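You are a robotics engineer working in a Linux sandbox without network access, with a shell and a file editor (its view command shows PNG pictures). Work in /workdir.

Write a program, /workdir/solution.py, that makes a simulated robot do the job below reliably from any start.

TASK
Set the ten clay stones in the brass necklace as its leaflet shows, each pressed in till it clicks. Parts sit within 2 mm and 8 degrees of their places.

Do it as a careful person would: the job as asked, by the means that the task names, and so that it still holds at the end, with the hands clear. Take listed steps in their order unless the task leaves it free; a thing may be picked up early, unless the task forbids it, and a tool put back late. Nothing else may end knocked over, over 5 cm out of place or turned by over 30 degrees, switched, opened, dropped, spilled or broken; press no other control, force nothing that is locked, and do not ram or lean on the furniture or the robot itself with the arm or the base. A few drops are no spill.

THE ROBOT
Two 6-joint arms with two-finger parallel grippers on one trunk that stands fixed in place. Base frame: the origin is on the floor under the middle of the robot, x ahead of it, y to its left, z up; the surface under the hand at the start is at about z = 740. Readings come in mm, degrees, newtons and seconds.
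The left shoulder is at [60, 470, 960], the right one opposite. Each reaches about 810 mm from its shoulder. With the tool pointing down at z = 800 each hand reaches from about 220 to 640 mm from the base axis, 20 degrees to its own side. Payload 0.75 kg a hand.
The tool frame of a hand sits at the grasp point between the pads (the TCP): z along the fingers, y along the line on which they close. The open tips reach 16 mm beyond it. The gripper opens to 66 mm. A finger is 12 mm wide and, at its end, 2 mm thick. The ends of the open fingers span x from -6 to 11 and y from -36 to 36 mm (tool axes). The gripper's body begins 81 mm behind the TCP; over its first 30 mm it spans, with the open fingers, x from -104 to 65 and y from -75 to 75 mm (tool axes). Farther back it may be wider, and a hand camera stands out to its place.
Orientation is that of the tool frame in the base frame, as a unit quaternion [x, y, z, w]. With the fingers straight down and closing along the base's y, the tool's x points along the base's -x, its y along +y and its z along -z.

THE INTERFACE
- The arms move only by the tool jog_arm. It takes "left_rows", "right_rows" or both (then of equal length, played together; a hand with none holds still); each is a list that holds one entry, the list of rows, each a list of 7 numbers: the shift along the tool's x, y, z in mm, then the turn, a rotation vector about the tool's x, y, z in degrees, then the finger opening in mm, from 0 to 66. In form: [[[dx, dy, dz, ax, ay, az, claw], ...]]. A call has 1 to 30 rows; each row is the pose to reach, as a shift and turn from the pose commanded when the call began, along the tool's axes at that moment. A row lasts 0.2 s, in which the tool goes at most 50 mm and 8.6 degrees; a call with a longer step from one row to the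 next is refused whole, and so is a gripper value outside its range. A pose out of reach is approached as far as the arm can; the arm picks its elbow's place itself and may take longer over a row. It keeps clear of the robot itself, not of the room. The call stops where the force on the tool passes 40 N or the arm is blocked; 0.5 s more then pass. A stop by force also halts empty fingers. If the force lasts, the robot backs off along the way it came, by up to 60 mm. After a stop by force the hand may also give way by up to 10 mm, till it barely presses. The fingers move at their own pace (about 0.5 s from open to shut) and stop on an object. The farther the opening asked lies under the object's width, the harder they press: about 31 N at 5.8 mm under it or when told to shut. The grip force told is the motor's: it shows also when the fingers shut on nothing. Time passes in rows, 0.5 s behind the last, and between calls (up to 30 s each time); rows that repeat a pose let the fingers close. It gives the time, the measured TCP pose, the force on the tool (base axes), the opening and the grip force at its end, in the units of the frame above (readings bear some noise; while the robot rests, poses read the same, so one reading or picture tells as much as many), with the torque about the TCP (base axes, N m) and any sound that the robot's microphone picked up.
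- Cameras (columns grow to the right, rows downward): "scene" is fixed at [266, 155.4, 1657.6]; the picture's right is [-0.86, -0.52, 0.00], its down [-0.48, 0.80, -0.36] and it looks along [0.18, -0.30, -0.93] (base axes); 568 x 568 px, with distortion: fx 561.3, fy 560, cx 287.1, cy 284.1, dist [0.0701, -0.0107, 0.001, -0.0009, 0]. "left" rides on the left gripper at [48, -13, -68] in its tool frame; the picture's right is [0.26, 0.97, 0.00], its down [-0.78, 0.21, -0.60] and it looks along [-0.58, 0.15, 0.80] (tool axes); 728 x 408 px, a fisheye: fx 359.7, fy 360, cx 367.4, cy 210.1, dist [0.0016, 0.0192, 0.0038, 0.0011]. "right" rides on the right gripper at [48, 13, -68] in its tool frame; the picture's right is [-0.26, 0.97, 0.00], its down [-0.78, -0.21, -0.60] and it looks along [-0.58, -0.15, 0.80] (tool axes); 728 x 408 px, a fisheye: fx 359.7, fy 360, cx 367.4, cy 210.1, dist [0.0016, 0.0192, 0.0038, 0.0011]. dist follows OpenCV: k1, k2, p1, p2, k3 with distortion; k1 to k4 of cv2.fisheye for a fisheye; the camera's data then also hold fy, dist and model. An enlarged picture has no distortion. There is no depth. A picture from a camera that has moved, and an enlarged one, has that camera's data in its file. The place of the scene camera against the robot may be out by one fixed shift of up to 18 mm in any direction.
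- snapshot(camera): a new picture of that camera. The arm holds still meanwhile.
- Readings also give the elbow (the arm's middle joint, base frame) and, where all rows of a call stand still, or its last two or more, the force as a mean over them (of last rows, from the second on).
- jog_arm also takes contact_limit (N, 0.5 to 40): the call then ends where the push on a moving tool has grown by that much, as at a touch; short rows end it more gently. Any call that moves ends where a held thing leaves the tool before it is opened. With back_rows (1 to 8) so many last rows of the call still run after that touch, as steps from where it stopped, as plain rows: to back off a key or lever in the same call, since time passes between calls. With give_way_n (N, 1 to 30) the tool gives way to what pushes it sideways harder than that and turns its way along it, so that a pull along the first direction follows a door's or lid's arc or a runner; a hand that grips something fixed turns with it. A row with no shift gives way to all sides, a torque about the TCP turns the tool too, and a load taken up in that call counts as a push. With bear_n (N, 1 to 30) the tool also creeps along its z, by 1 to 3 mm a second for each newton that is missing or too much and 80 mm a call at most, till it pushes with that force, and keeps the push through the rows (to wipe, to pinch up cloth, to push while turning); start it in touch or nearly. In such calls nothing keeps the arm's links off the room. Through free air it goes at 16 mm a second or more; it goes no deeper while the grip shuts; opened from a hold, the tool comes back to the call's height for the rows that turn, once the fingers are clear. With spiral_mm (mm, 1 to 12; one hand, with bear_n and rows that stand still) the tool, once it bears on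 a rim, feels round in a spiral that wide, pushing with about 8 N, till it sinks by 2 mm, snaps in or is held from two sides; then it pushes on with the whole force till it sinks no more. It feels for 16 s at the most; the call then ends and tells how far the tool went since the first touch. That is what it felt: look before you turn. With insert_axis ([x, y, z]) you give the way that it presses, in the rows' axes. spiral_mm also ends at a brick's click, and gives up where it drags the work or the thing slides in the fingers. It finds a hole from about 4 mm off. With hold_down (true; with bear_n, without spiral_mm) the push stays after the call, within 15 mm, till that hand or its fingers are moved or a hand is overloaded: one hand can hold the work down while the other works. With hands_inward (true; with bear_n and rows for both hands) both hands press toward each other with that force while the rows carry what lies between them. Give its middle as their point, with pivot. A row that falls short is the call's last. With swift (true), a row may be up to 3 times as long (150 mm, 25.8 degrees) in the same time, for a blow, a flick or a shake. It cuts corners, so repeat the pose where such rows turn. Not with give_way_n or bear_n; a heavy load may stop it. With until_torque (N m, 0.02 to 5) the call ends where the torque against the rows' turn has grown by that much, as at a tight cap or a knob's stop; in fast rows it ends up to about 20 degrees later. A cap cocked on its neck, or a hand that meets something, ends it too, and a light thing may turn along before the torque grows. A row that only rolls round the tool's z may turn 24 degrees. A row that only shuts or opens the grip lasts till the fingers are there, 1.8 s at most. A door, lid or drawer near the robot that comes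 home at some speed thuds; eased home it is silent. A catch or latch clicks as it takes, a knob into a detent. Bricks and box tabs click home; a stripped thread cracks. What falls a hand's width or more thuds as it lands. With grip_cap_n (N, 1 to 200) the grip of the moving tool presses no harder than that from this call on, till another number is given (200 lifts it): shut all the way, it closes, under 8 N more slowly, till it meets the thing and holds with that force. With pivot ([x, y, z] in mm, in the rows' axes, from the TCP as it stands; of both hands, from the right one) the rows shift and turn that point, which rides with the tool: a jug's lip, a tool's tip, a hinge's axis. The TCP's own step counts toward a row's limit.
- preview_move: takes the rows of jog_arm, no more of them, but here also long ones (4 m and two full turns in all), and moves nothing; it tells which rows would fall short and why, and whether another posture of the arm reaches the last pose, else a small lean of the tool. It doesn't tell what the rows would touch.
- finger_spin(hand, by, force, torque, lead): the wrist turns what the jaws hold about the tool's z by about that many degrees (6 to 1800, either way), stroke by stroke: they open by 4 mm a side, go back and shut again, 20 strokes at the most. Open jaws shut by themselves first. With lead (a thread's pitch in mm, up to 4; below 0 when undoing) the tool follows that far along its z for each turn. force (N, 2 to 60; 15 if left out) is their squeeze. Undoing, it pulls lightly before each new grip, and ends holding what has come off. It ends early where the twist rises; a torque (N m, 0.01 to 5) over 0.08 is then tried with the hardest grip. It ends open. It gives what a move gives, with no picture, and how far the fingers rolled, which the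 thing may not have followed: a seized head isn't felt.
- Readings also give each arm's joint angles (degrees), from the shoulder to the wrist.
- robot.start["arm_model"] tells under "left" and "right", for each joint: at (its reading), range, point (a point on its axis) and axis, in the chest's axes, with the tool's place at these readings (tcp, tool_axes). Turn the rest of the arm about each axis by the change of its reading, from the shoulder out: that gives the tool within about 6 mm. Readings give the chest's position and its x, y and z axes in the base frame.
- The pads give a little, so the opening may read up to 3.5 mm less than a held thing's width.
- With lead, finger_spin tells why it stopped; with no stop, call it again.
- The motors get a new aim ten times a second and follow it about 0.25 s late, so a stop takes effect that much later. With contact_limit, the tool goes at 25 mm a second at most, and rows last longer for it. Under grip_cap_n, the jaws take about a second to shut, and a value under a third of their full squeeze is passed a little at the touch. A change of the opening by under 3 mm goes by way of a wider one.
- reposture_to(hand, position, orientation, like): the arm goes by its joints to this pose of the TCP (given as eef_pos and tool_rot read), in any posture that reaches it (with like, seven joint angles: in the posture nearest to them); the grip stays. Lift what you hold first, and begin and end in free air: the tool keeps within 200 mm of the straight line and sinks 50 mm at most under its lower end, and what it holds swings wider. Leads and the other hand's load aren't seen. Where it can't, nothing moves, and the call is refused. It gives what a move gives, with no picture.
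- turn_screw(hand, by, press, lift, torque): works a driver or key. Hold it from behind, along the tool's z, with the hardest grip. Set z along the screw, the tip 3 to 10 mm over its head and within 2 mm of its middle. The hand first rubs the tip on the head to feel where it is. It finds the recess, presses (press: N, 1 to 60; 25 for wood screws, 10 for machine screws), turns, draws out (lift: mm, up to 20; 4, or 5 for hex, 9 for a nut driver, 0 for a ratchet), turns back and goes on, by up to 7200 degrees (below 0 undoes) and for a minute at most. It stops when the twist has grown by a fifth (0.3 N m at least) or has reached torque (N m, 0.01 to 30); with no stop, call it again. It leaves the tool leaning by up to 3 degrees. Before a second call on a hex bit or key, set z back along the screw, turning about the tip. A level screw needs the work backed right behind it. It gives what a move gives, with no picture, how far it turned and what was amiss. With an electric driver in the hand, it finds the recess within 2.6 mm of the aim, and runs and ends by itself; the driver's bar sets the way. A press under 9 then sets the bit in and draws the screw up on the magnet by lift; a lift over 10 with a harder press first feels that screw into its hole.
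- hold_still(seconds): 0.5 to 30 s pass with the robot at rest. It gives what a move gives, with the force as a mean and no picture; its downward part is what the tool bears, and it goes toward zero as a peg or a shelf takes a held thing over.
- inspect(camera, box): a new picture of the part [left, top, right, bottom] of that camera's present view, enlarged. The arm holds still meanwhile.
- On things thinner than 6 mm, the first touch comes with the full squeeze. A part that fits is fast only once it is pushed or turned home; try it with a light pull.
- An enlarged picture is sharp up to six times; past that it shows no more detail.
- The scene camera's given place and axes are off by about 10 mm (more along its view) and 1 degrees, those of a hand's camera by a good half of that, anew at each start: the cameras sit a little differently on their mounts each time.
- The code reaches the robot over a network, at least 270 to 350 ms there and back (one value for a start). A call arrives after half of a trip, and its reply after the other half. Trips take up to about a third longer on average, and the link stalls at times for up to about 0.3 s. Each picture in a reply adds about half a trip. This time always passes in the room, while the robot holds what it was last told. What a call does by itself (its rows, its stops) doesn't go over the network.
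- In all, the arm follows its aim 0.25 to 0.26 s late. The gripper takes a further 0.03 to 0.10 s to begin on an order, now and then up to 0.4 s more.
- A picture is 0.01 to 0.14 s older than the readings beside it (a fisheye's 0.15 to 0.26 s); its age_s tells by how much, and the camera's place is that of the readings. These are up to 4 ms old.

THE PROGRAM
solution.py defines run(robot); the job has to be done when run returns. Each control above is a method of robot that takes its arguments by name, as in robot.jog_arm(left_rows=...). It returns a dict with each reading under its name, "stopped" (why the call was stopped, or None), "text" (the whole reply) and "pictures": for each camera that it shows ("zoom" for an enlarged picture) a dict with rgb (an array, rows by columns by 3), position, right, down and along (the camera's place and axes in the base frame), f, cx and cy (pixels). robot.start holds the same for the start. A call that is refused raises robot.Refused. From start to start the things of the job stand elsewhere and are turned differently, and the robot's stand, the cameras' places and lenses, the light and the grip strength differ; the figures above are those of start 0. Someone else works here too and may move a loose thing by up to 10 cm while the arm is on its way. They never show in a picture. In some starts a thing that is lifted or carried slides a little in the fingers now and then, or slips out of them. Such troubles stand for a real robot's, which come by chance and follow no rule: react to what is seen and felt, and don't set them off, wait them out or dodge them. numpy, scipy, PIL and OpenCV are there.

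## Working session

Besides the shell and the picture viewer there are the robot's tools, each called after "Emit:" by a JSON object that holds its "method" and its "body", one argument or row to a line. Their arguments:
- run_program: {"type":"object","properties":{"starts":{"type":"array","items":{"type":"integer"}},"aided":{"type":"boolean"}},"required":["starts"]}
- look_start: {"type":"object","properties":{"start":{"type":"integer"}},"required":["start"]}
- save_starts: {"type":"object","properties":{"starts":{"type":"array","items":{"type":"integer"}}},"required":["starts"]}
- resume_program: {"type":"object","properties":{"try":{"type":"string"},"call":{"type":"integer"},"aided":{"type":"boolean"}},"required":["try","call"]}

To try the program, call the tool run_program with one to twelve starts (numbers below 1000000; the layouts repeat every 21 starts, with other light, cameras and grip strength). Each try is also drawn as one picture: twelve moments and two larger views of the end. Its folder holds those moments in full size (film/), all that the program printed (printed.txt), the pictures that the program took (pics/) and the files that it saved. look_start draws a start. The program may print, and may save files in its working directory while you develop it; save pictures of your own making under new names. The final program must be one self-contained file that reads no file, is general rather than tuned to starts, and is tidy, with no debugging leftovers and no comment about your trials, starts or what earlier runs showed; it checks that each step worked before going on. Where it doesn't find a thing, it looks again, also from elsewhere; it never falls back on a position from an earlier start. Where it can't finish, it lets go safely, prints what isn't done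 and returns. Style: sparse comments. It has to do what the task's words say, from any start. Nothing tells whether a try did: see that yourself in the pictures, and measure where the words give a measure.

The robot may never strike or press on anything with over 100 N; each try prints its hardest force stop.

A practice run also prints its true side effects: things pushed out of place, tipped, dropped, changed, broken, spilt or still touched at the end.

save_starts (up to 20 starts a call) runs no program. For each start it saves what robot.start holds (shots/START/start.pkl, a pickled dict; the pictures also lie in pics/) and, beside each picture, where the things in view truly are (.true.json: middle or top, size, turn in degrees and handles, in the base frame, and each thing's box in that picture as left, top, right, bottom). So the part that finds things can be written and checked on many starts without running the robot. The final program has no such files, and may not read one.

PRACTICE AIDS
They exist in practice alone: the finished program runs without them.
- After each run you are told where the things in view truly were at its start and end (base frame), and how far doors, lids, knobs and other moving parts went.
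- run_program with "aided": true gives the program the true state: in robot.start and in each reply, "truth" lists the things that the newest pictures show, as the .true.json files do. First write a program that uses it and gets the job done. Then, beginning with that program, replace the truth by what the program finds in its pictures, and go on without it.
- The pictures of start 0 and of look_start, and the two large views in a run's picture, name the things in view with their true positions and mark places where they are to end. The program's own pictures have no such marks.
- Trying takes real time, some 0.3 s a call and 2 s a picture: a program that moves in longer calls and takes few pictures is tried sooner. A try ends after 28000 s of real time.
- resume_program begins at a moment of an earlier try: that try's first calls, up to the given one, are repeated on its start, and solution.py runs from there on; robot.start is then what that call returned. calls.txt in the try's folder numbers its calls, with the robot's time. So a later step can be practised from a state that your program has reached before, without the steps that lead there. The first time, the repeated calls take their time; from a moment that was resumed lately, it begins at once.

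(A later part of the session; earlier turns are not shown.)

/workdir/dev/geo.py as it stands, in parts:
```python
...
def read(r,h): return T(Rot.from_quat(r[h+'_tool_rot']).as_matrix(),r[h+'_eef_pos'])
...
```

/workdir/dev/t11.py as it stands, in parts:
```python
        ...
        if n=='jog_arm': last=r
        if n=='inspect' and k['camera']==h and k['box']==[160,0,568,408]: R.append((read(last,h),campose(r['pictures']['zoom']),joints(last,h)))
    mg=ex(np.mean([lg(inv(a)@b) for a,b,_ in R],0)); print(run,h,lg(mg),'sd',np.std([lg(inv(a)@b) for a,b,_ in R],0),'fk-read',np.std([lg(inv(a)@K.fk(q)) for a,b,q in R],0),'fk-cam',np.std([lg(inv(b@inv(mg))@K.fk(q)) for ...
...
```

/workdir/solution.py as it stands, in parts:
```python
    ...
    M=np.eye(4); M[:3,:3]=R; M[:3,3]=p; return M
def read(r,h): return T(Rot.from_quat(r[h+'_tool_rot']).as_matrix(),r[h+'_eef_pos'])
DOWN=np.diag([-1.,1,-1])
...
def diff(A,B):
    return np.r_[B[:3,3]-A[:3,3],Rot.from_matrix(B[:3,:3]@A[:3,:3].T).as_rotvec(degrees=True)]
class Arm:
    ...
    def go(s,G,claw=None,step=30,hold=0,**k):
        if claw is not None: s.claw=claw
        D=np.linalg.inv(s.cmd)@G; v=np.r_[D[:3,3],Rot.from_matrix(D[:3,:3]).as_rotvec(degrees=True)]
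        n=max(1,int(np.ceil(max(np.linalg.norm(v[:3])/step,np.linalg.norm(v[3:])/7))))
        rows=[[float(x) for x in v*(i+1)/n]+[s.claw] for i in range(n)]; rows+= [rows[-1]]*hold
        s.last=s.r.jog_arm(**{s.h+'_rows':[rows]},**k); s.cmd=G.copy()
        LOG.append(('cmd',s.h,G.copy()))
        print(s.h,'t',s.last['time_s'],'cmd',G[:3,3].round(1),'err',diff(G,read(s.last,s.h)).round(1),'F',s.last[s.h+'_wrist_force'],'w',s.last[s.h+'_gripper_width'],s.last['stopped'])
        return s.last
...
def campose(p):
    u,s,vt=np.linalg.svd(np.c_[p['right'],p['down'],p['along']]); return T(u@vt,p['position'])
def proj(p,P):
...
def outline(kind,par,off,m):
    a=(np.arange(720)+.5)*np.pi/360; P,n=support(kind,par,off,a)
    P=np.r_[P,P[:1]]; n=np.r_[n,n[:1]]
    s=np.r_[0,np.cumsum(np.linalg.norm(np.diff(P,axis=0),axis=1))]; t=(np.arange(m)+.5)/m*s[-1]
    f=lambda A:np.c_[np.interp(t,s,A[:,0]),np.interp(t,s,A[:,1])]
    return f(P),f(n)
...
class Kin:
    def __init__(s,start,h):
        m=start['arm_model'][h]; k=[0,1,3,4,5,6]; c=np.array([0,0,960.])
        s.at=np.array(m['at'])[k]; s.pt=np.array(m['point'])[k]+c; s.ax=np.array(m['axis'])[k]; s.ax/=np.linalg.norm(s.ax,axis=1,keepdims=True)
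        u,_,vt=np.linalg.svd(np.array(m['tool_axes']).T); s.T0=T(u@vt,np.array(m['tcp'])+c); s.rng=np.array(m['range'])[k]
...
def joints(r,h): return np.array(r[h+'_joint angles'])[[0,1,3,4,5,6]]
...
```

```bash
mkdir -p /workdir/parts; cd /workdir; cat > parts/10_geometry.py <<'E'
"""Sets the ten clay stones in the brass necklace, in the leaflet's order. Units: mm, degrees, N."""
import cv2
import numpy as np
from scipy.spatial.transform import Rotation

inv, norm = np.linalg.inv, np.linalg.norm
TABLE, PAD = 740.0, 750.0
RIM, CUP_FLOOR = 5.0, 1.4


class Trouble(Exception):
    """A step did not work out."""


def frame(shift=(0, 0, 0), turn=(0, 0, 0)):
    pose = np.eye(4)
    pose[:3, :3] = cv2.Rodrigues(np.radians(np.asarray(turn, float)))[0]
    pose[:3, 3] = shift
    return pose


def screw(six):
    return frame(six[:3], six[3:])


def unscrew(pose):
    return np.r_[pose[:3, 3], Rotation.from_matrix(pose[:3, :3]).as_rotvec(degrees=True)]


def level(x, y, z, yaw=0.0):
    return frame((x, y, z), (0, 0, yaw))


def raised(pose, height):
    return frame((0, 0, height)) @ pose


def yaw_of(pose):
    return np.degrees(np.arctan2(pose[1, 0] - pose[0, 1], pose[0, 0] + pose[1, 1]))


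def tilt_of(pose):
    return np.degrees(np.arccos(np.clip(pose[2, 2], -1, 1)))


def wrap(angle, period=360.0):
    return (angle + period / 2) % period - period / 2


def apply(pose, points):
    return np.asarray(points) @ pose[:3, :3].T + pose[:3, 3]


def unit(vectors):
    return vectors / (norm(vectors, axis=-1, keepdims=True) + 1e-12)


def spread(*sigmas):
    return np.diag(np.square(np.array(sigmas, float)))


def compass(count):
    angles = (np.arange(count) + 0.5) * 2 * np.pi / count
    return np.c_[np.cos(angles), np.sin(angles)]


def lift(flat, z):
    return np.c_[flat, np.full(len(flat), z)]


def resample(loop, values, count):
    """Picks values at even steps along a closed line."""
    loop, values = np.vstack([loop, loop[:1]]), np.vstack([values, values[:1]])
    run = np.r_[0, np.cumsum(norm(np.diff(loop, axis=0), axis=1))]
    steps = (np.arange(count) + 0.5) / count * run[-1]
    return np.column_stack([np.interp(steps, run, column) for column in values.T])


E
cat > parts/20_parts.py <<'E'
class Kind:
    """A kind of stone. Its frame lies in its underside, with x along a petal, the long axis or the tip."""

    HEIGHT = 11.0
    PROFILE = ((0.0, 0.0), (0.0, 9.0), (0.15, 9.77), (0.59, 10.41), (1.23, 10.85), (2.0, 11.0))

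    def __init__(self, name, outline, period, tint, petals=0):
        self.name, self.period, self.petals = name, period, petals
        self.tint = np.array(tint, 'f4')
        normals = compass(360)
        self.outline, self.normals = outline(normals), normals
        self.radius = norm(self.outline, axis=1).max()
        self.area = cv2.contourArea(self.outline.astype('f4'))
        self.body = np.vstack([lift((self.outline - inset * normals)[::3], z) for inset, z in self.PROFILE])

    def rim(self, gap):
        """Points and outward normals of the outline, moved out by gap."""
        edge = self.outline + gap * self.normals
        count = int(cv2.arcLength(edge.astype('f4'), True) / 1.3)
        both = resample(edge, np.c_[edge, self.normals], count)
        return both[:, :2], both[:, 2:]

    def width(self, direction):
        return np.ptp(self.outline @ direction)


def disc(radius):
    return lambda n: radius * n


def square(half, corner):
    return lambda n: np.sign(n) * (half - corner) + corner * n


def oval(*half):
    return lambda n: n * np.square(half) / norm(n * half, axis=1, keepdims=True)


def teardrop(radius, reach, tip):
    return lambda n: np.where(tip + reach * n[:, :1] > radius, tip * n + (reach, 0), radius * n)


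LARGE = Kind('large daisy', disc(17.0), 45, (-0.3, -0.5, -0.2), petals=8)
SMALL = Kind('small daisy', disc(12.5), 72, (-0.3, -0.5, -0.2), petals=5)
PINK = Kind('pink square', square(9.5, 4.0), 90, (0.7, -1.0, 0.3))
TEAL = Kind('teal oval', oval(11.5, 8.0), 180, (-1.0, 0.5, 0.5))
YELLOW = Kind('yellow round', disc(7.5), 9, (0.7, 0.3, -1.0))
PURPLE = Kind('purple teardrop', teardrop(11.5, 15.9, 3.2), 360, (0.0, -0.9, 1.0))

# The settings in the leaflet's order. The necklace's x points from the pendant to the ring's gap.
SETTINGS = ((LARGE, -43.5, 0.0),
            (SMALL, -30.37, 35.86), (SMALL, -30.37, -35.86),
            (PINK, -8.72, 61.27), (PINK, -8.72, -61.27),
            (TEAL, 20.65, 72.42), (TEAL, 20.65, -72.42),
            (YELLOW, 47.78, 73.56), (YELLOW, 47.78, -73.56),
            (PURPLE, -88.28, 0.0))
RIM_WIDTH = 2.35
RING_X, RING_RADIUS, WIRE = 36.0, 62.0, 1.8

# Corners of the finger on the tool's +y side, with y counted from its inner face.
FINGER_TIP = np.array([(-1.25, -0.07, 15.95), (8.55, 0.02, 16.05), (8.55, 1.89, 16.05), (-1.25, 1.89, 15.95)])
FINGER_WAIST = np.array([(-12.1, 2.95, -14.1), (14.55, 0.0, -13.9), (14.55, 15.06, -13.9), (-12.1, 15.06, -14.1)])


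def fingers(corners, opening):
    return [(corners + (0, opening / 2, 0)) * (1, side, 1) for side in (1, -1)]


def seat(index):
    return level(*SETTINGS[index][1:], CUP_FLOOR)


E
cat > parts/30_vision.py <<'E'
def picture_pose(picture):
    u, _, vt = np.linalg.svd(np.c_[picture['right'], picture['down'], picture['along']])
    pose = frame(picture['position'])
    pose[:3, :3] = u @ vt
    return pose


class View:
    """An enlarged, undistorted picture of a hand's camera."""

    def __init__(self, picture, arm):
        self.arm, self.opening = arm, arm.width
        self.rgb = cv2.GaussianBlur(picture['rgb'].astype('f4'), (0, 0), 0.7)
        self.focal, self.centre = picture['f'], np.array([picture['cx'], picture['cy']])
        self.joints = arm.ik(picture_pose(picture) @ inv(arm.given_mount))
        self.clear = np.zeros(self.rgb.shape[:2], 'u1')
        self.clear[4:-4, 4:-4] = 1
        self.open = self.clear.copy()
        if arm.mount is not None:
            corners = np.vstack([FINGER_TIP, FINGER_TIP + 2.1 * (FINGER_WAIST - FINGER_TIP)])
            for finger in fingers(corners, self.opening):
                self.cover(self.clear, apply(inv(arm.mount), finger), 0.6)

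    @property
    def camera(self):
        return self.arm.true_pose(self.joints) @ self.arm.mount

    def project(self, points):
        return points[..., :2] / np.maximum(points[..., 2:], 1.0) * self.focal + self.centre

    def cover(self, mask, points, margin):
        """Clears the mask where a convex body (camera frame) hides the view."""
        hull = cv2.convexHull(np.clip(self.project(points), -9000, 9000).round().astype('i4'))
        cv2.fillConvexPoly(mask, hull, 0)
        cv2.polylines(mask, [hull], True, 0, int(2 * margin * self.focal / 100) + 3)

    def sample(self, image, pixels, mode=cv2.INTER_LINEAR):
        pixels = np.clip(pixels, -9000, 9000).astype('f4')
        return cv2.remap(image, pixels[..., 0], pixels[..., 1], mode)

    def brass(self):
        return 1.5 * np.sqrt(self.rgb[..., 0] + 10) - 0.7 * np.sqrt(self.rgb[..., 2] + 10)


class Edges:
    """Edges of a model in one view. They run from bright inside to dark outside in the given image.

    shape(pose) gives the model's edge points and, for each, a point ahead on the edge and a point outside it.
    """

    def __init__(self, view, image, mask, shape, faintest):
        self.view, self.image, self.mask, self.shape, self.faintest = view, image, mask, shape, faintest

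    def find(self, pose, reach):
        view = self.view
        points, ahead, outside = self.shape(pose)
        at = view.project(apply(pose, points))
        along = unit(view.project(apply(pose, ahead)) - at)
        across = along[:, ::-1] * (1, -1)
        across *= np.sign(((view.project(apply(pose, outside)) - at) * across).sum(1))[:, None]
        step = max(0.5, reach / 30)
        offsets = np.arange(-reach - 2 * step, reach + 2.1 * step, step)
        lines = at[:, None] + offsets[:, None] * across[:, None]
        profile = sum(view.sample(self.image, lines + k * along[:, None]) for k in (-1.5, 0, 1.5)) / 3
        clear = view.sample(self.mask, lines, cv2.INTER_NEAREST) > 0
        slope = (profile[:, :-2] - profile[:, 2:]) / (2 * step)
        left, mid, right = slope[:, :-2], slope[:, 1:-1], slope[:, 2:]
        offsets = offsets[2:-2]
        peaks = mid * ((mid >= left) & (mid >= right) & clear[:, :-4] & clear[:, 4:])
        best = np.arange(len(at)), np.argmax(peaks * np.exp(-0.5 * (offsets / reach) ** 2), axis=1)
        bend = np.minimum(left[best] - 2 * mid[best] + right[best], -1e-9)
        offset = offsets[best[1]] + step * np.clip(0.5 * (left[best] - right[best]) / bend, -1, 1)
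        visible = clear[:, clear.shape[1] // 2]
        found = visible & (peaks[best] > self.faintest)
        return points[found], (at + offset[:, None] * across)[found], across[found], visible.sum()


class Fit:
    """The pose of a model in the camera frame that best explains its edges, near a guess of known covariance."""

    def __init__(self, edges, guess, covariance, reaches):
        self.pose, prior = guess, inv(covariance)
        for reach in reaches:
            found = [each.find(self.pose, reach) for each in edges]
            scale = max(reach / 4, 0.6)
            for _ in range(4):
                parts = [self.linearise(each.view, *f[:3]) for each, f in zip(edges, found)]
                miss, slopes = np.concatenate([p[0] for p in parts]), np.vstack([p[1] for p in parts])
                weights = 1 / (1 + (miss / scale) ** 2) / (1.5 * scale) ** 2
                information = prior + slopes.T @ (slopes * weights[:, None])
                pull = slopes.T @ (weights * miss) - prior @ unscrew(inv(guess) @ self.pose)
                self.pose = self.pose @ screw(np.linalg.solve(information, pull))
        self.covariance = inv(information)
        self.change = unscrew(inv(guess) @ self.pose)
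        self.matched = int((abs(miss) < 1.0).sum())
        self.share = self.matched / max(sum(f[3] for f in found), 1)

    def linearise(self, view, points, pixels, across):
        seen = apply(self.pose, points)
        miss = ((pixels - view.project(seen)) * across).sum(1)
        slope = np.c_[across, -(across * seen[:, :2]).sum(1) / seen[:, 2]] * view.focal / seen[:, 2:]
        slope = slope @ self.pose[:3, :3]
        return miss, np.c_[slope, np.radians(np.cross(points, slope))]


def finger_edges(view):
    lines = ((FINGER_WAIST[0], FINGER_TIP[0], 30, (0, -1, 0)), (FINGER_TIP[0], FINGER_TIP[1], 12, (0, -1, 0)),
             (FINGER_TIP[2], FINGER_WAIST[2], 30, (1, 0, 0)))
    points = np.vstack([np.linspace(a, b, n + 4)[2:-2] for a, b, n, _ in lines])
    ahead = points + np.vstack([np.tile(0.01 * (b - a), (n, 1)) for a, b, n, _ in lines])
    outside = points + np.vstack([np.tile(out, (n, 1)) for _, _, n, out in lines])
    shape = [np.vstack(fingers(each, view.opening)) for each in (points, ahead, outside)]
    return Edges(view, -np.sqrt(view.rgb[..., 1] + 10), view.open, lambda pose: shape, 0.3)


def rim_points():
    rims = [kind.rim(RIM_WIDTH) for kind, _, _ in SETTINGS]
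    points = np.vstack([lift(edge + (x, y), RIM) for (edge, _), (_, x, y) in zip(rims, SETTINGS)])
    normals = lift(np.vstack([normal for _, normal in rims]), 0.0)
    return points, points + 0.1 * np.cross((0, 0, 1), normals), points + 0.1 * normals


RIMS = rim_points()


def necklace_edges(view, mask):
    return Edges(view, view.brass(), mask, lambda pose: RIMS, 0.3)


def outline_edges(view, kind, mask):
    def shape(pose):
        pixels = view.project(apply(pose, kind.body))
        hull = cv2.convexHull(pixels.astype('f4'), returnPoints=False)[:, 0]
        points, ahead = (resample(pixels[hull], kind.body[hull], 640)[k::8] for k in (0, 1))
        return points, ahead, points + 0.02 * (points - (0, 0, Kind.HEIGHT / 2))
    return Edges(view, view.rgb @ kind.tint, mask, shape, 2.0)


def ground_points(centre, half, step, z):
    steps = np.arange(-half, half + step / 2, step)
    x, y = np.meshgrid(centre[0] + steps, centre[1] + steps, indexing='ij')
    return np.dstack([x, y, np.full_like(x, z)])


def search_necklace(view, guess, filled, turns, scales):
    """Coarse pose of the necklace in the camera frame, within 200 mm of the guess."""
    step, half = 1.5, 150
    red, green, blue = cv2.split(view.rgb / view.rgb.mean((0, 1)) ** 0.5)
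    brass = ((red > 1.45 * blue) & (red > 1.03 * green) & (red > 3)).astype('f4') - 0.3
    pixels = view.project(apply(guess, ground_points((0, 0), 330, step, RIM - 1)))
    ground = view.sample(brass * view.clear, pixels)
    ring = lift(RING_RADIUS * compass(90)[5:-5] + (RING_X, 0), 0)
    best = -np.inf, None
    for turn in turns:
        for scale in scales:
            def drawn(points):
                return (apply(level(0, 0, 0, turn), points)[:, 1::-1] * scale / step + half / step).round().astype('i4')
            template = np.zeros((int(2 * half / step) + 1,) * 2, 'f4')
            cv2.polylines(template, [drawn(ring)], False, 1, 2)
            for index, (kind, x, y) in enumerate(SETTINGS):
                cup = drawn(lift(kind.outline[::6] + RIM_WIDTH * kind.normals[::6] + (x, y), 0))
                if index in filled:
                    cv2.polylines(template, [cup], True, 0.6, 2)
                else:
                    cv2.fillPoly(template, [cup], 1)
            _, score, _, (column, row) = cv2.minMaxLoc(cv2.matchTemplate(ground, template, cv2.TM_CCORR))
            if score > best[0]:
                pose = guess @ level(row * step + half - 330, column * step + half - 330, 0, turn)
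                pose[:3, 3] /= scale
                best = score, pose
    return best[1]


E
cat > parts/40_arm.py <<'E'
def turned(axis, degrees):
    """Rotation matrices about y (axis 1) or z (axis 2), for any array of angles."""
    cos, sin = np.cos(np.radians(degrees)), np.sin(np.radians(degrees))
    a, b = (axis + 1) % 3, (axis + 2) % 3
    matrix = np.zeros(np.shape(degrees) + (3, 3))
    matrix[..., axis, axis] = 1
    matrix[..., a, a], matrix[..., b, b], matrix[..., a, b], matrix[..., b, a] = cos, cos, -sin, sin
    return matrix


def tool_pose(position, yaw, pitch=0.0):
    """Fingers down; the camera looks toward yaw, and a pitch below zero leans the tips that way."""
    axes = turned(2, yaw) @ turned(1, 180.0 + np.asarray(pitch))
    pose = np.zeros(axes.shape[:-2] + (4, 4))
    pose[..., :3, :3], pose[..., :3, 3], pose[..., 3, 3] = axes, position, 1
    return pose


class Arm:
    """One arm: its kinematics, the errors of its readings and the slack that friction leaves in its joints."""

    # Offsets of the six joints, then a shift and turn of the base, then of the tool.
    ERRORS = (0.5, 0.5, 0.5, 3, 3, 3, 8, 8, 5, 0.4, 0.4, 0.4, 1.5, 1, 1.5, 0.2, 0.3, 0.2)
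    SLACK = np.array([(-0.13, -2.2, -0.4, -0.16, -0.16, -0.16), (0.13, 0.0, 0.4, 0.16, 0.16, 0.16)])
    WORK_CENTRE = frame((450, -50, PAD))

    def __init__(self, robot, side):
        self.robot, self.side, self.sign = robot, side, 1 if side == 'left' else -1
        model = robot.start['arm_model'][side]
        points = np.array(model['point'])
        upper = points[3] - points[1]
        self.shoulder = points[1] + robot.start['chest position']
        self.upper, self.fore, self.hand = norm(upper), norm(points[5] - points[3]), norm(model['tcp'] - points[5])
        waist = np.radians(model['at'][0])
        self.bend = np.degrees(np.arctan2(upper[:2] @ (np.cos(waist), np.sin(waist)), upper[2])) - model['at'][1]
        self.take(robot.start)
        self.given_mount = inv(self.fk(self.joints)) @ picture_pose(robot.start['pictures'][side])
        self.mount, self.errors = None, np.zeros(len(self.ERRORS))
        self.aim, self.opening = self.joints.copy(), 66.0
        self.slack, self.heading = self.SLACK.copy(), np.ones(6, int)

    def take(self, reply):
        pose = frame(reply[self.side + '_eef_pos'])
        pose[:3, :3] = Rotation.from_quat(reply[self.side + '_tool_rot']).as_matrix()
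        self.joints, self.reply = self.ik(pose), reply
        self.width = reply[self.side + '_gripper_width']

    def fk(self, q):
        waist = turned(2, q[0])
        forearm = waist @ turned(1, q[1] + q[2])
        pose = np.eye(4)
        pose[:3, :3] = forearm @ turned(2, q[3]) @ turned(1, q[4]) @ turned(2, q[5])
        pose[:3, 3] = (self.shoulder + self.upper * (waist @ turned(1, q[1] + self.bend))[:, 2]
                       + self.fore * forearm[:, 2] + self.hand * pose[:3, 2])
        return pose

    def wrist(self, pose):
        return pose[..., :3, 3] - self.hand * pose[..., :3, 2] - self.shoulder

    def ik(self, pose):
        """Elbow-up joint angles, for one pose or an array of them."""
        wrist = self.wrist(pose)
        reach = np.clip(norm(wrist, axis=-1), 100, self.upper + self.fore - 2)
        slope = np.degrees(np.arctan2(norm(wrist[..., :2], axis=-1), wrist[..., 2]))
        waist = np.degrees(np.arctan2(wrist[..., 1], wrist[..., 0]))
        upper, fore = (np.degrees(np.arccos((a * a + reach ** 2 - b * b) / (2 * a * reach)))
                       for a, b in ((self.upper, self.fore), (self.fore, self.upper)))
        hand = np.swapaxes(turned(2, waist) @ turned(1, slope + fore), -1, -2) @ pose[..., :3, :3]
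        angles = (np.arctan2(hand[..., 1, 2], hand[..., 0, 2]), np.arccos(np.clip(hand[..., 2, 2], -1, 1)),
                  np.arctan2(hand[..., 2, 1], -hand[..., 2, 0]))
        return np.stack([waist, slope - upper - self.bend, upper + fore + self.bend, *np.degrees(angles)], axis=-1)

    def true_pose(self, q, errors=None):
        errors = self.errors if errors is None else errors
        base = self.WORK_CENTRE @ screw(errors[6:12]) @ inv(self.WORK_CENTRE)
        return base @ self.fk(q + errors[:6]) @ screw(errors[12:])

    def joints_for(self, pose):
        base = self.WORK_CENTRE @ screw(self.errors[6:12]) @ inv(self.WORK_CENTRE)
        return self.ik(inv(base) @ pose @ inv(screw(self.errors[12:]))) - self.errors[:6]

    @property
    def pose(self):
        return self.true_pose(self.joints)

    def jacobian(self, point):
        """Shift of a point of the tool and turn of the tool, per degree of each joint."""
        here = self.pose @ frame(point)
        moved = [self.true_pose(self.joints + 0.01 * each) @ frame(point) for each in np.eye(6)]
        return np.array([np.r_[(m - here)[:3, 3], unscrew(m @ inv(here))[3:]] for m in moved]).T / 0.01

    def play(self, aims, holds=1, **options):
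        """Commands the joint angles one after the other. Tells whether the arm went through all of them."""
        steps, last = [], self.aim
        for aim in aims:
            leap = unscrew(inv(self.fk(last)) @ self.fk(aim))
            count = int(max(norm(leap[:3]) / 42, norm(leap[3:]) / 7.8)) + 1
            steps += list(np.linspace(last, aim, count + 1)[1:])
            last = aim
        steps += [last] * holds
        for first in range(0, len(steps), 21):
            back = inv(self.fk(self.aim))
            rows = [unscrew(back @ self.fk(q)).tolist() + [self.opening] for q in steps[first:first + 21]]
            self.take(self.robot.jog_arm(**{self.side + '_rows': [rows]}, **options))
            if self.reply['stopped']:
                self.aim = self.joints.copy()
                return False
            self.aim = steps[first:first + 21][-1]
        return True

    def follow(self, path):
        """Goes through the joint angles, leading each joint by the slack for the way it turns."""
        start, last, aims = self.joints, self.joints.copy(), []
        aim = self.aim
        for q in path:
            moves = abs(q - last) > 0.025
            self.heading = np.where(moves, q > last, self.heading)
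            last = np.where(moves, q, last)
            aim = np.where(moves, q + self.slack[self.heading, range(6)], aim)
            aims.append(aim)
        if not self.play(aims):
            raise Trouble(f'the {self.side} arm was stopped: {self.reply["stopped"]}')
        moved = abs(np.array(path) - start).max(0) > 0.025
        lag = self.aim - self.joints - self.slack[self.heading, range(6)]
        self.slack[self.heading, range(6)] += 0.7 * moved * lag
        self.slack[1 - self.heading, range(6)] += 0.25 * moved * lag

    def line(self, start, pose, pace):
        """Joint angles for a straight move of the tips that starts and ends gently."""
        end, first = self.joints_for(pose), self.true_pose(start)
        count = int(max(norm((pose - first)[:3, 3]) / pace, abs(end - start).max() / 5)) + 1
        path = []
        for share in np.arange(1, count + 1) / count:
            share = (share + (1 - np.cos(np.pi * share)) / 2) / 2
            between = self.true_pose(start + share * (end - start))
            between[:3, 3] = (first + share * (pose - first))[:3, 3]
            path.append(self.joints_for(between))
        return path

    def move(self, *poses, pace=28):
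        path = [self.joints]
        for pose in poses:
            path += self.line(path[-1], pose, pace)
        self.follow(path[1:])

    def travel(self, pose, drop=25):
        """Goes up, across and down to the pose."""
        here = self.pose
        far = norm((pose - here)[:2, 3]) > 25 or norm(unscrew(inv(here) @ pose)[3:]) > 20
        height = max(pose[2, 3] + drop, TABLE + 95 if far else 0)
        up = [raised(here, height - here[2, 3])] if here[2, 3] < height - 3 else []
        self.move(*up, raised(pose, height - pose[2, 3]), pose)

    def grip(self, opening, **options):
        self.opening = float(opening)
        self.play([], holds=2, **options)

    def look(self, box=(160, 0, 568, 408)):
        return View(self.robot.inspect(camera=self.side, box=list(box))['pictures']['zoom'], self)

    def find_mount(self):
        """Finds the camera's true place on the hand from the outline of the fingers."""
        edges = []
        for opening in (24, 62):
            self.grip(opening)
            edges.append(finger_edges(self.look()))
        tries = [Fit(edges, inv(frame(shift) @ self.given_mount), spread(6, 6, 6, 0.7, 0.7, 0.7), (50, 35, 22, 14, 8, 4, 2, 2))
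                 for shift in ((4, 0, 0), (-4, 0, 0), (12, 0, 0), (4, 8, 0), (4, -8, 0), (4, 0, 8), (4, 0, -8))]
        best = max(tries, key=lambda fit: fit.matched)
        if best.share < 0.6:
            return False
        self.mount = inv(best.pose)
        return True


E
cat > parts/50_necklace.py <<'E'
class Necklace:
    """Tracks the necklace's place together with the errors of both arms, in one Kalman filter."""

    VIEW_NOISE = spread(0.4, 0.4, 0.4, 0.08, 0.08, 0.08)

    def __init__(self, arms):
        self.arms, self.filled = arms, {}
        self.place = np.r_[Arm.WORK_CENTRE[:2, 3], 0.0]
        self.covariance = spread(100, 100, 10, *Arm.ERRORS * len(arms))

    @property
    def pose(self):
        return level(*self.place[:2], PAD, self.place[2])

    def loosen(self, shift, turn):
        self.covariance[:3, :3] += spread(shift, shift, turn)

    def columns(self, arm):
        first = 3 + len(Arm.ERRORS) * self.arms.index(arm)
        return np.r_[0:3, first:first + len(Arm.ERRORS)]

    def predict(self, view):
        """The necklace's pose in the camera frame, its slopes over the filter's state, and its covariance."""
        arm = view.arm

        def seen(state):
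            camera = arm.true_pose(view.joints, state[3:-6]) @ screw(state[-6:]) @ arm.mount
            return inv(camera) @ level(*state[:2], PAD, state[2])
        state = np.r_[self.place, arm.errors, np.zeros(6)]
        pose = seen(state)
        slopes = np.array([unscrew(inv(pose) @ seen(state + 0.01 * each)) for each in np.eye(len(state))]).T / 0.01
        wide = np.zeros((6, len(self.covariance)))
        wide[:, self.columns(arm)] = slopes[:, :-6]
        return pose, wide, wide @ self.covariance @ wide.T + slopes[:, -6:] @ self.VIEW_NOISE @ slopes[:, -6:].T

    def mask(self, view, pose, held=None):
        mask = view.clear.copy()
        for index in self.filled:
            view.cover(mask, apply(pose @ seat(index), SETTINGS[index][0].body), 0.5)
        if held is not None:
            view.cover(mask, held, 0.8)
        return mask

    def measure(self, view, held=None, search=False):
        """Fits the rims in the view; held are the points of a stone in the hand. None where they don't fit."""
        pose, _, covariance = self.predict(view)
        reaches = (8, 5, 3, 2, 2)
        if search:
            pose = search_necklace(view, pose, self.filled, range(-20, 21, 4), (0.88, 0.94, 1.0, 1.06, 1.12))
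            reaches = (20, 14) + reaches
            covariance = covariance + spread(3, 3, 3, 0.1, 0.1, 3)
        fit = Fit([necklace_edges(view, self.mask(view, pose, held))], pose, covariance, reaches)
        return fit if fit.matched > 40 and fit.share > 0.5 else None

    def learn(self, view, fit):
        """Updates the filter with a fit, relinearising where the step is large."""
        step = np.zeros(len(self.covariance))
        for _ in range(4):
            pose, slopes, covariance = self.predict(view)
            gain = self.covariance @ slopes.T @ inv(covariance + fit.covariance)
            change = gain @ (unscrew(inv(pose) @ fit.pose) + slopes @ step) - step
            step += change
            self.place += change[:3]
            for arm in self.arms:
                arm.errors += change[self.columns(arm)[3:]]
        self.covariance -= gain @ slopes @ self.covariance
        self.covariance = (self.covariance + self.covariance.T) / 2


E
cat > dev/harness.py <<'E'


# ---- development harness
import pickle, time, traceback
np.set_printoptions(suppress=True, linewidth=220, precision=2)
LOG = []
class Rec:
    def __init__(s, robot):
        s.r = robot; s.start = robot.start; s.Refused = robot.Refused; s.n = 0; LOG.append(('start', {}, robot.start))
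    def __getattr__(s, n):
        def f(**k):
            s.n += 1
            r = getattr(s.r, n)(**k); LOG.append((n, k, r)); return r
        return f
def note(*a): LOG.append(('note', a[0], pickle.loads(pickle.dumps(a[1:]))))
def dump():
    out = []
    for n, k, r in LOG:
        if n == 'inspect':
            p = dict(r['pictures']['zoom']); p['rgb'] = cv2.imencode('.png', p['rgb'])[1]; r = dict(r, pictures={'zoom': p})
        out.append((n, k, r))
    pickle.dump(out, open('log.pkl', 'wb'))
E
cat > build.sh <<'E'
#!/bin/bash
# build.sh [extra files...]
cd /workdir; cat parts/*.py "$@" > solution.py; cat parts/*.py > dev/lib.py; python3 -m py_compile solution.py
E
chmod +x build.sh
cat > dev/e1.py <<'E'
def run(robot):
    try: main(Rec(robot))
    finally: dump()
def setup(robot, sides=('left','right')):
    arms=[Arm(robot,s) for s in ('left','right')]
    for a in arms: a.travel(tool_pose((320,a.sign*360-40,930),-20*a.sign))
    nk=Necklace(arms)
    for a in arms:
        if a.side not in sides: continue
        a.travel(tool_pose((370,a.sign*290-65,880),-10*a.sign))
        print(a.side,'mount',a.find_mount(),unscrew(a.mount@inv(a.given_mount)))
        note('mount',a.side,a.mount)
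        for i,(back,z,dy,pt) in enumerate(((130,930,0,-5),(70,850,-60,-5),(70,850,60,-5),(50,830,0,-20))):
            az=np.degrees(np.arctan2(*(nk.place[:2]-a.shoulder[:2])[::-1]))+dy
            p=np.r_[nk.place[:2]-back*np.array([np.cos(np.radians(az)),np.sin(np.radians(az))]),z]
            G=tool_pose(p,az,pt); a.travel(G); v=a.look(); f=nk.measure(v,search=True)
            if f:
                e=unscrew(inv(nk.predict(v)[0])@f.pose); nk.learn(v,f); print(robot.n,f.matched,round(f.share,2),e,nk.place,'reach',norm(a.wrist(G)).round(),'slack',a.slack.ravel())
            else: print('no fit')
        print(a.errors)
        a.travel(tool_pose((320,a.sign*360-40,930),-20*a.sign))
    return arms,nk
def main(robot):
    arms,nk=setup(robot); L,R=arms
    truth={}
    for t in [('large',R,483,-299),('small',R,457,-213),('pink',R,373,-249),('teal',R,341,-194),('yellow',R,535,-202),('purple',L,614,170)]:
        name,a,x,y=t
        if a is L: R.travel(tool_pose((320,-400,930),20))
        az=np.degrees(np.arctan2(y-a.shoulder[1],x-a.shoulder[0]))
        for dy,pt,back in ((-70,0,10),(0,-20,15),(70,0,-10)):
            u=np.array([np.cos(np.radians(az+dy)),np.sin(np.radians(az+dy))])
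            G=tool_pose(np.r_[np.array([x,y])-back*u,785],az+dy,pt); a.travel(G); v=a.look((235,40,495,300)); note('stone',name,(x,y),v.camera,a.mount,v.opening)
            print(name,(a.pose-G)[:3,3],unscrew(a.pose@inv(G))[3:])
    L.travel(tool_pose((320,320,930),-20))
    a=R; a.grip(0)
    for pt in (0,-28,20):
        p=apply(nk.pose,(-80,-75,0)) if pt<20 else apply(nk.pose,(-100,-85,0)); az=20
        G=tool_pose(p+(0,0,30),az,pt); a.travel(G); v=a.look(); f=nk.measure(v)
        if f: nk.learn(v,f)
        q0=a.joints.copy(); aim0=a.aim.copy()
        for dz in (9,13,17,22,28,35,45):
            q=a.joints_for(raised(a.true_pose(q0),-dz)); ok=a.play([aim0+q-q0],holds=3); v=a.look()
            pose,_,cov=nk.predict(v); f=Fit([necklace_edges(v,v.clear)],pose,spread(3,3,3,1,1,1),(14,8,5,3,2,2))
            Gt=nk.pose@inv(f.pose)@inv(a.mount)
            print(pt,dz,'tip',apply(Gt,FINGER_TIP[:2]*[1,0,1]).ravel(),'read-true',(a.pose-Gt)[:3,3],f.matched,'lag',a.aim-a.joints,'F',a.reply['right_mean force'],a.reply['stopped'])
            note('press',a.aim,a.joints,a.reply)
            if not ok: break
        a.move(raised(a.pose,40))
E
./build.sh dev/harness.py dev/e1.py; python3 - <<'E'
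import sys,pickle; sys.path.insert(0,'dev')
from lib import *
np.set_printoptions(suppress=True, linewidth=220, precision=2)
L=pickle.load(open('runs/008_start4/log.pkl','rb'))
class R: start=L[0][2]
arms=[Arm(R,s) for s in('left','right')]; nk=Necklace(arms); A={a.side:a for a in arms}
print(arms[0].joints,R.start['left_joint angles'],arms[0].bend)
E={}
import time
for n,k,r in L:
    if n=='jog_arm':
        for a in arms: a.take(r)
    if n=='inspect':
        a=A[k['camera']]; v=View(r['pictures']['zoom'],a); t=time.time()
        if k['box'][0]==170:
            E.setdefault(a.side,[]).append(finger_edges(v))
            if len(E[a.side])==3:
                for shift in ((4, 0, 0), (-4, 0, 0), (12, 0, 0), (4, 8, 0), (4, -8, 0), (4, 0, 8), (4, 0, -8)):
                    f=Fit(E[a.side][::2],inv(frame(shift)@a.given_mount),spread(6,6,6,.7,.7,.7),(50,35,22,14,8,4,2,2)); print(f.matched,round(f.share,2),inv(f.pose)[:3,3])
                a.mount=inv(f.pose)
        else:
            f=nk.measure(v,search=not a.errors.any())
            if f: e=unscrew(inv(nk.predict(v)[0])@f.pose); nk.learn(v,f); print(f.matched,round(f.share,2),e,nk.place,round(time.time()-t,2))
            else: print('none')
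print(arms[0].errors,arms[1].errors)
E
```

```text
[-56.89 118.66 -29.28   0.12  91.64 -56.77] [56.8, 40.3, 0.0, 49.2, 0.0, 91.6, 56.7] -67.07596684138865
239 0.86 [ 45.28 -19.49 -67.76]
239 0.86 [ 45.28 -19.49 -67.76]
38 0.15 [ 48.89 -16.09 -46.51]
29 0.1 [ 53.6   -7.17 -67.57]
239 0.86 [ 45.28 -19.49 -67.76]
37 0.14 [ 48.5  -16.06 -43.76]
239 0.86 [ 45.28 -19.49 -67.76]
508 0.96 [44.97 11.22 -3.36  0.96 -0.23  0.15] [494.26 -42.94   0.51] 0.16
569 0.93 [ 0.23 -0.29 -0.16 -0.02 -0.02 -0.  ] [493.73 -43.19   0.2 ] 0.03
308 0.94 [ 0.11  0.69  0.05  0.02 -0.08 -0.03] [493.54 -43.63  -0.31] 0.03
324 0.93 [ 0.39  0.92 -0.29  0.15  0.03  0.04] [494.73 -43.46  -0.1 ] 0.03
392 0.96 [ 0.01 -0.09 -0.38  0.02 -0.07 -0.06] [494.62 -43.39  -0.17] 0.03
515 0.92 [ 0.06  0.    0.02 -0.02 -0.01 -0.03] [494.52 -43.42  -0.19] 0.03
278 0.93 [-0.32  0.51 -0.24  0.04  0.02  0.01] [494.67 -43.31  -0.24] 0.03
362 0.94 [ 0.28 -0.18  0.15 -0.   -0.02 -0.01] [494.6  -43.18  -0.24] 0.03
183 0.89 [-0.42 -0.75 -0.04 -0.03  0.06 -0.01] [495.29 -43.57  -0.19] 0.03
531 0.97 [ 0.21 -0.62 -0.04  0.    0.01  0.01] [495.32 -43.4   -0.19] 0.03
539 0.95 [-0.02 -0.32  0.2  -0.03 -0.01 -0.03] [495.24 -43.31  -0.16] 0.03
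632 0.98 [-0.17 -0.74 -0.04  0.02  0.02  0.01] [495.31 -43.34  -0.13] 0.04
275 0.97 [ 49.68  15.5  -65.43]
275 0.97 [ 49.69  15.49 -65.43]
275 0.97 [ 49.68  15.5  -65.43]
275 0.97 [ 49.68  15.5  -65.43]
275 0.97 [ 49.68  15.5  -65.43]
275 0.97 [ 49.68  15.5  -65.43]
275 0.97 [ 49.68  15.5  -65.43]
216 0.97 [ 3.74  3.5  -1.08 -2.61 -2.89  1.15] [491.61 -37.09  -0.11] 0.15
630 0.97 [ 0.42 -0.22 -0.69 -0.29 -0.27 -0.01] [491.12 -36.84  -0.14] 0.04
627 0.98 [-0.6   0.8   0.35 -0.1   0.41 -0.06] [492.74 -36.77   0.27] 0.04
373 0.97 [-0.01 -0.62  0.08 -0.04  0.03 -0.01] [493.1  -36.73   0.32] 0.04
438 0.95 [-0.62 -0.38 -0.17  0.07  0.04  0.01] [493.19 -36.78   0.39] 0.04
370 0.97 [-0.25  0.15  0.23  0.06  0.   -0.  ] [493.2  -36.7    0.37] 0.04
517 0.98 [-0.35 -0.27  0.1   0.03 -0.05 -0.02] [492.93 -36.88   0.35] 0.04
527 0.94 [ 0.1  -0.66 -0.03 -0.02 -0.03  0.01] [493.19 -36.7    0.37] 0.03
591 0.91 [ 0.12  0.17  0.37 -0.01 -0.01 -0.04] [493.15 -36.86   0.36] 0.04
487 0.91 [-0.05  0.09  0.08 -0.01  0.03 -0.04] [493.19 -36.84   0.36] 0.03
188 0.9 [ 0.2   0.42  0.64  0.01 -0.04 -0.  ] [493.45 -36.89   0.38] 0.04
541 0.9 [-0.02  0.1   0.16  0.    0.04 -0.03] [493.48 -36.87   0.38] 0.03
[ 0.29 -0.24 -0.05 -0.63 -0.53  0.54 -4.61  3.99  0.34  0.02  0.43  0.23  0.48 -0.54  1.06  0.18 -0.02  0.  ] [-0.52 -0.2  -0.27  3.6   0.47 -0.93  4.33 -4.08 -0.7   0.31  0.39 -0.19  0.23  0.29 -0.76 -0.06 -0.06 -0.  ]
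```

```bash
cd /workdir; python3 - <<'E'
s=open('parts/40_arm.py').read()
s=s.replace("""        waist = np.radians(model['at'][0])
        self.bend = np.degrees(np.arctan2(upper[:2] @ (np.cos(waist), np.sin(waist)), upper[2])) - model['at'][1]
""","""        outward = np.cross(model['axis'][1], (0, 0, 1))
        self.bend = np.degrees(np.arctan2(upper @ outward, upper[2])) - model['at'][1]
""")
open('parts/40_arm.py','w').write(s)
E
./build.sh dev/harness.py dev/e1.py
```

```text
(no output)
```

Emit:
{"method": "run_program", "body": {
  "starts": [4]
}}

```text
start 4: the program ran to its end; ended at 276 s after 130 calls; force stops 3, the hardest at 44 N; side effects: none; picture: runs/009_start4/film.png
truly, at the start (base frame, mm): large daisy stone middle [483.0, -299.0, 745.0], turned -4.0 degrees; small daisy stone middle [536.0, 183.0, 745.0], turned 90.0 degrees; small daisy stone middle [457.0, -213.0, 745.0], turned -56.0 degrees; square pink stone middle [377.0, 122.0, 745.0], turned 161.0 degrees; square pink stone middle [373.0, -249.0, 745.0], turned 128.0 degrees; oval teal stone middle [428.0, 123.0, 745.0], turned 104.0 degrees; oval teal stone middle [341.0, -194.0, 745.0], turned 179.0 degrees; round yellow stone middle [488.0, 227.0, 745.0], turned -136.0 degrees; round yellow stone middle [535.0, -202.0, 745.0], turned -65.0 degrees; purple teardrop stone middle [614.0, 170.0, 745.0], turned -54.0 degrees; brass necklace middle [494.0, -40.0, 753.0], turned -90.0 degrees; setting pad middle [495.0, -40.0, 745.0], turned -90.0 degrees; brass piston middle [435.0, 305.0, 748.0], turned -90.0 degrees; die disc middle [525.0, 300.0, 757.0], turned -90.0 degrees; die rest middle [525.0, 300.0, 747.0], turned -90.0 degrees; extruder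 nozzle middle [465.0, 360.0, 749.0], turned -90.0 degrees
truly, at the end (base frame, mm): large daisy stone middle [483.0, -299.0, 745.0], turned -4.0 degrees; small daisy stone middle [536.0, 183.0, 745.0], turned 90.0 degrees; small daisy stone middle [457.0, -213.0, 745.0], turned -56.0 degrees; square pink stone middle [377.0, 122.0, 745.0], turned 161.0 degrees; square pink stone middle [373.0, -249.0, 745.0], turned 128.0 degrees; oval teal stone middle [428.0, 123.0, 745.0], turned 104.0 degrees; oval teal stone middle [341.0, -194.0, 745.0], turned 179.0 degrees; round yellow stone middle [488.0, 227.0, 745.0], turned -136.0 degrees; round yellow stone middle [565.0, -263.0, 745.0], turned -58.0 degrees; purple teardrop stone middle [614.0, 170.0, 745.0], turned -54.0 degrees; brass necklace middle [496.0, -38.0, 753.0], turned -90.0 degrees; setting pad middle [498.0, -38.0, 745.0], turned -90.0 degrees; brass piston middle [435.0, 305.0, 748.0], turned -90.0 degrees; extruder nozzle middle [465.0, 360.0, 749.0], turned -90.0 degrees; die disc middle [525.0, 300.0, 757.0], turned -90.0 degrees; die rest middle [525.0, 300.0, 747.0], turned -90.0 degrees
116.55  749.69] read-true [1.84 0.54 0.56] 27 lag [0. 0. 0. 0. 0. 0.] F [-13.03, -14.2, 33.53] stopped in row 3 (right hand): the force on the tool passed its limit at 44 N (the readings are from after the stop); the commanded pose is now the measured one
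-28 9 tip [ 416.78 -109.48  757.51  408.67 -112.43  752.87] read-true [ 0.55 -0.07  0.01] 213 lag [-0.08  0.73  0.12 -0.85 -0.77  1.09] F [-0.6, 0.07, 2.95] None
-28 13 tip [ 416.69 -109.98  755.09  408.58 -112.93  750.45] read-true [ 0.7  -0.03 -0.15] 196 lag [-0.05  0.96  0.02 -1.06 -0.87  1.34] F [-1.51, -1.14, 4.71] None
-28 17 tip [ 417.23 -109.48  755.1   409.13 -112.4   750.41] read-true [ 0.88  0.03 -0.03] 202 lag [-0.06  1.48 -0.02 -1.26 -1.07  1.64] F [-4.28, -3.7, 9.88] None
-28 22 tip [ 417.79 -108.99  755.19  409.72 -111.91  750.44] read-true [ 1.3   0.26 -0.28] 205 lag [-0.13  2.07 -0.11 -0.97 -1.28  1.42] F [-8.31, -6.98, 17.02] None
-28 28 tip [ 418.87 -107.65  755.16  410.85 -110.54  750.32] read-true [ 1.59  0.58 -0.35] 210 lag [-0.16  2.76 -0.18 -0.88 -1.32  1.45] F [-14.36, -12.02, 25.95] None
-28 35 tip [ 419.9  -106.66  755.34  411.89 -109.51  750.45] read-true [ 1.34  0.51 -0.2 ] 220 lag [0. 0. 0. 0. 0. 0.] F [-18.12, -16.24, 33.11] stopped in row 3 (right hand): the force on the tool passed its limit at 40 N (the readings are from after the stop); the commanded pose is now the measured one
20 9 tip [ 390.11 -124.76  754.3   381.34 -127.76  757.48] read-true [-0.12  0.04 -0.26] 0 lag [-0.12  0.56  0.24  0.01 -0.22 -0.49] F [0.63, 0.84, 3.06] None
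20 13 tip [ 389.67 -125.18  751.16  380.9  -128.18  754.36] read-true [ 0.33 -0.11 -0.52] 0 lag [-0.05  0.63  0.2  -0.03 -0.35 -0.44] F [-2.49, -2.72, 6.4] None
20 17 tip [ 389.74 -125.19  751.15  380.97 -128.19  754.35] read-true [ 0.35 -0.08 -0.61] 0 lag [-0.04  1.04  0.2  -0.02 -0.76 -0.49] F [-1.36, -1.49, 11.15] None
20 22 tip [ 389.87 -125.02  751.06  381.1  -128.02  754.25] read-true [ 0.44 -0.14 -0.5 ] 0 lag [-0.01  1.6   0.15 -0.09 -1.2  -0.48] F [-4.98, -5.95, 16.86] None
20 28 tip [ 390.41 -124.66  750.66  381.64 -127.65  753.85] read-true [ 0.11 -0.28 -0.21] 0 lag [-0.01  2.2   0.19 -0.08 -1.84 -0.56] F [-10.09, -11.18, 23.7] None
20 35 tip [ 390.19 -124.54  750.86  381.44 -127.58  754.07] read-true [ 0.21 -0.15 -0.26] 0 lag [0. 0. 0. 0. 0. 0.] F [-16.61, -16.82, 30.23] stopped in row 3 (right hand): the force on the tool passed its limit at 40 N (the readings are from after the stop); the commanded pose is now the measured one
```

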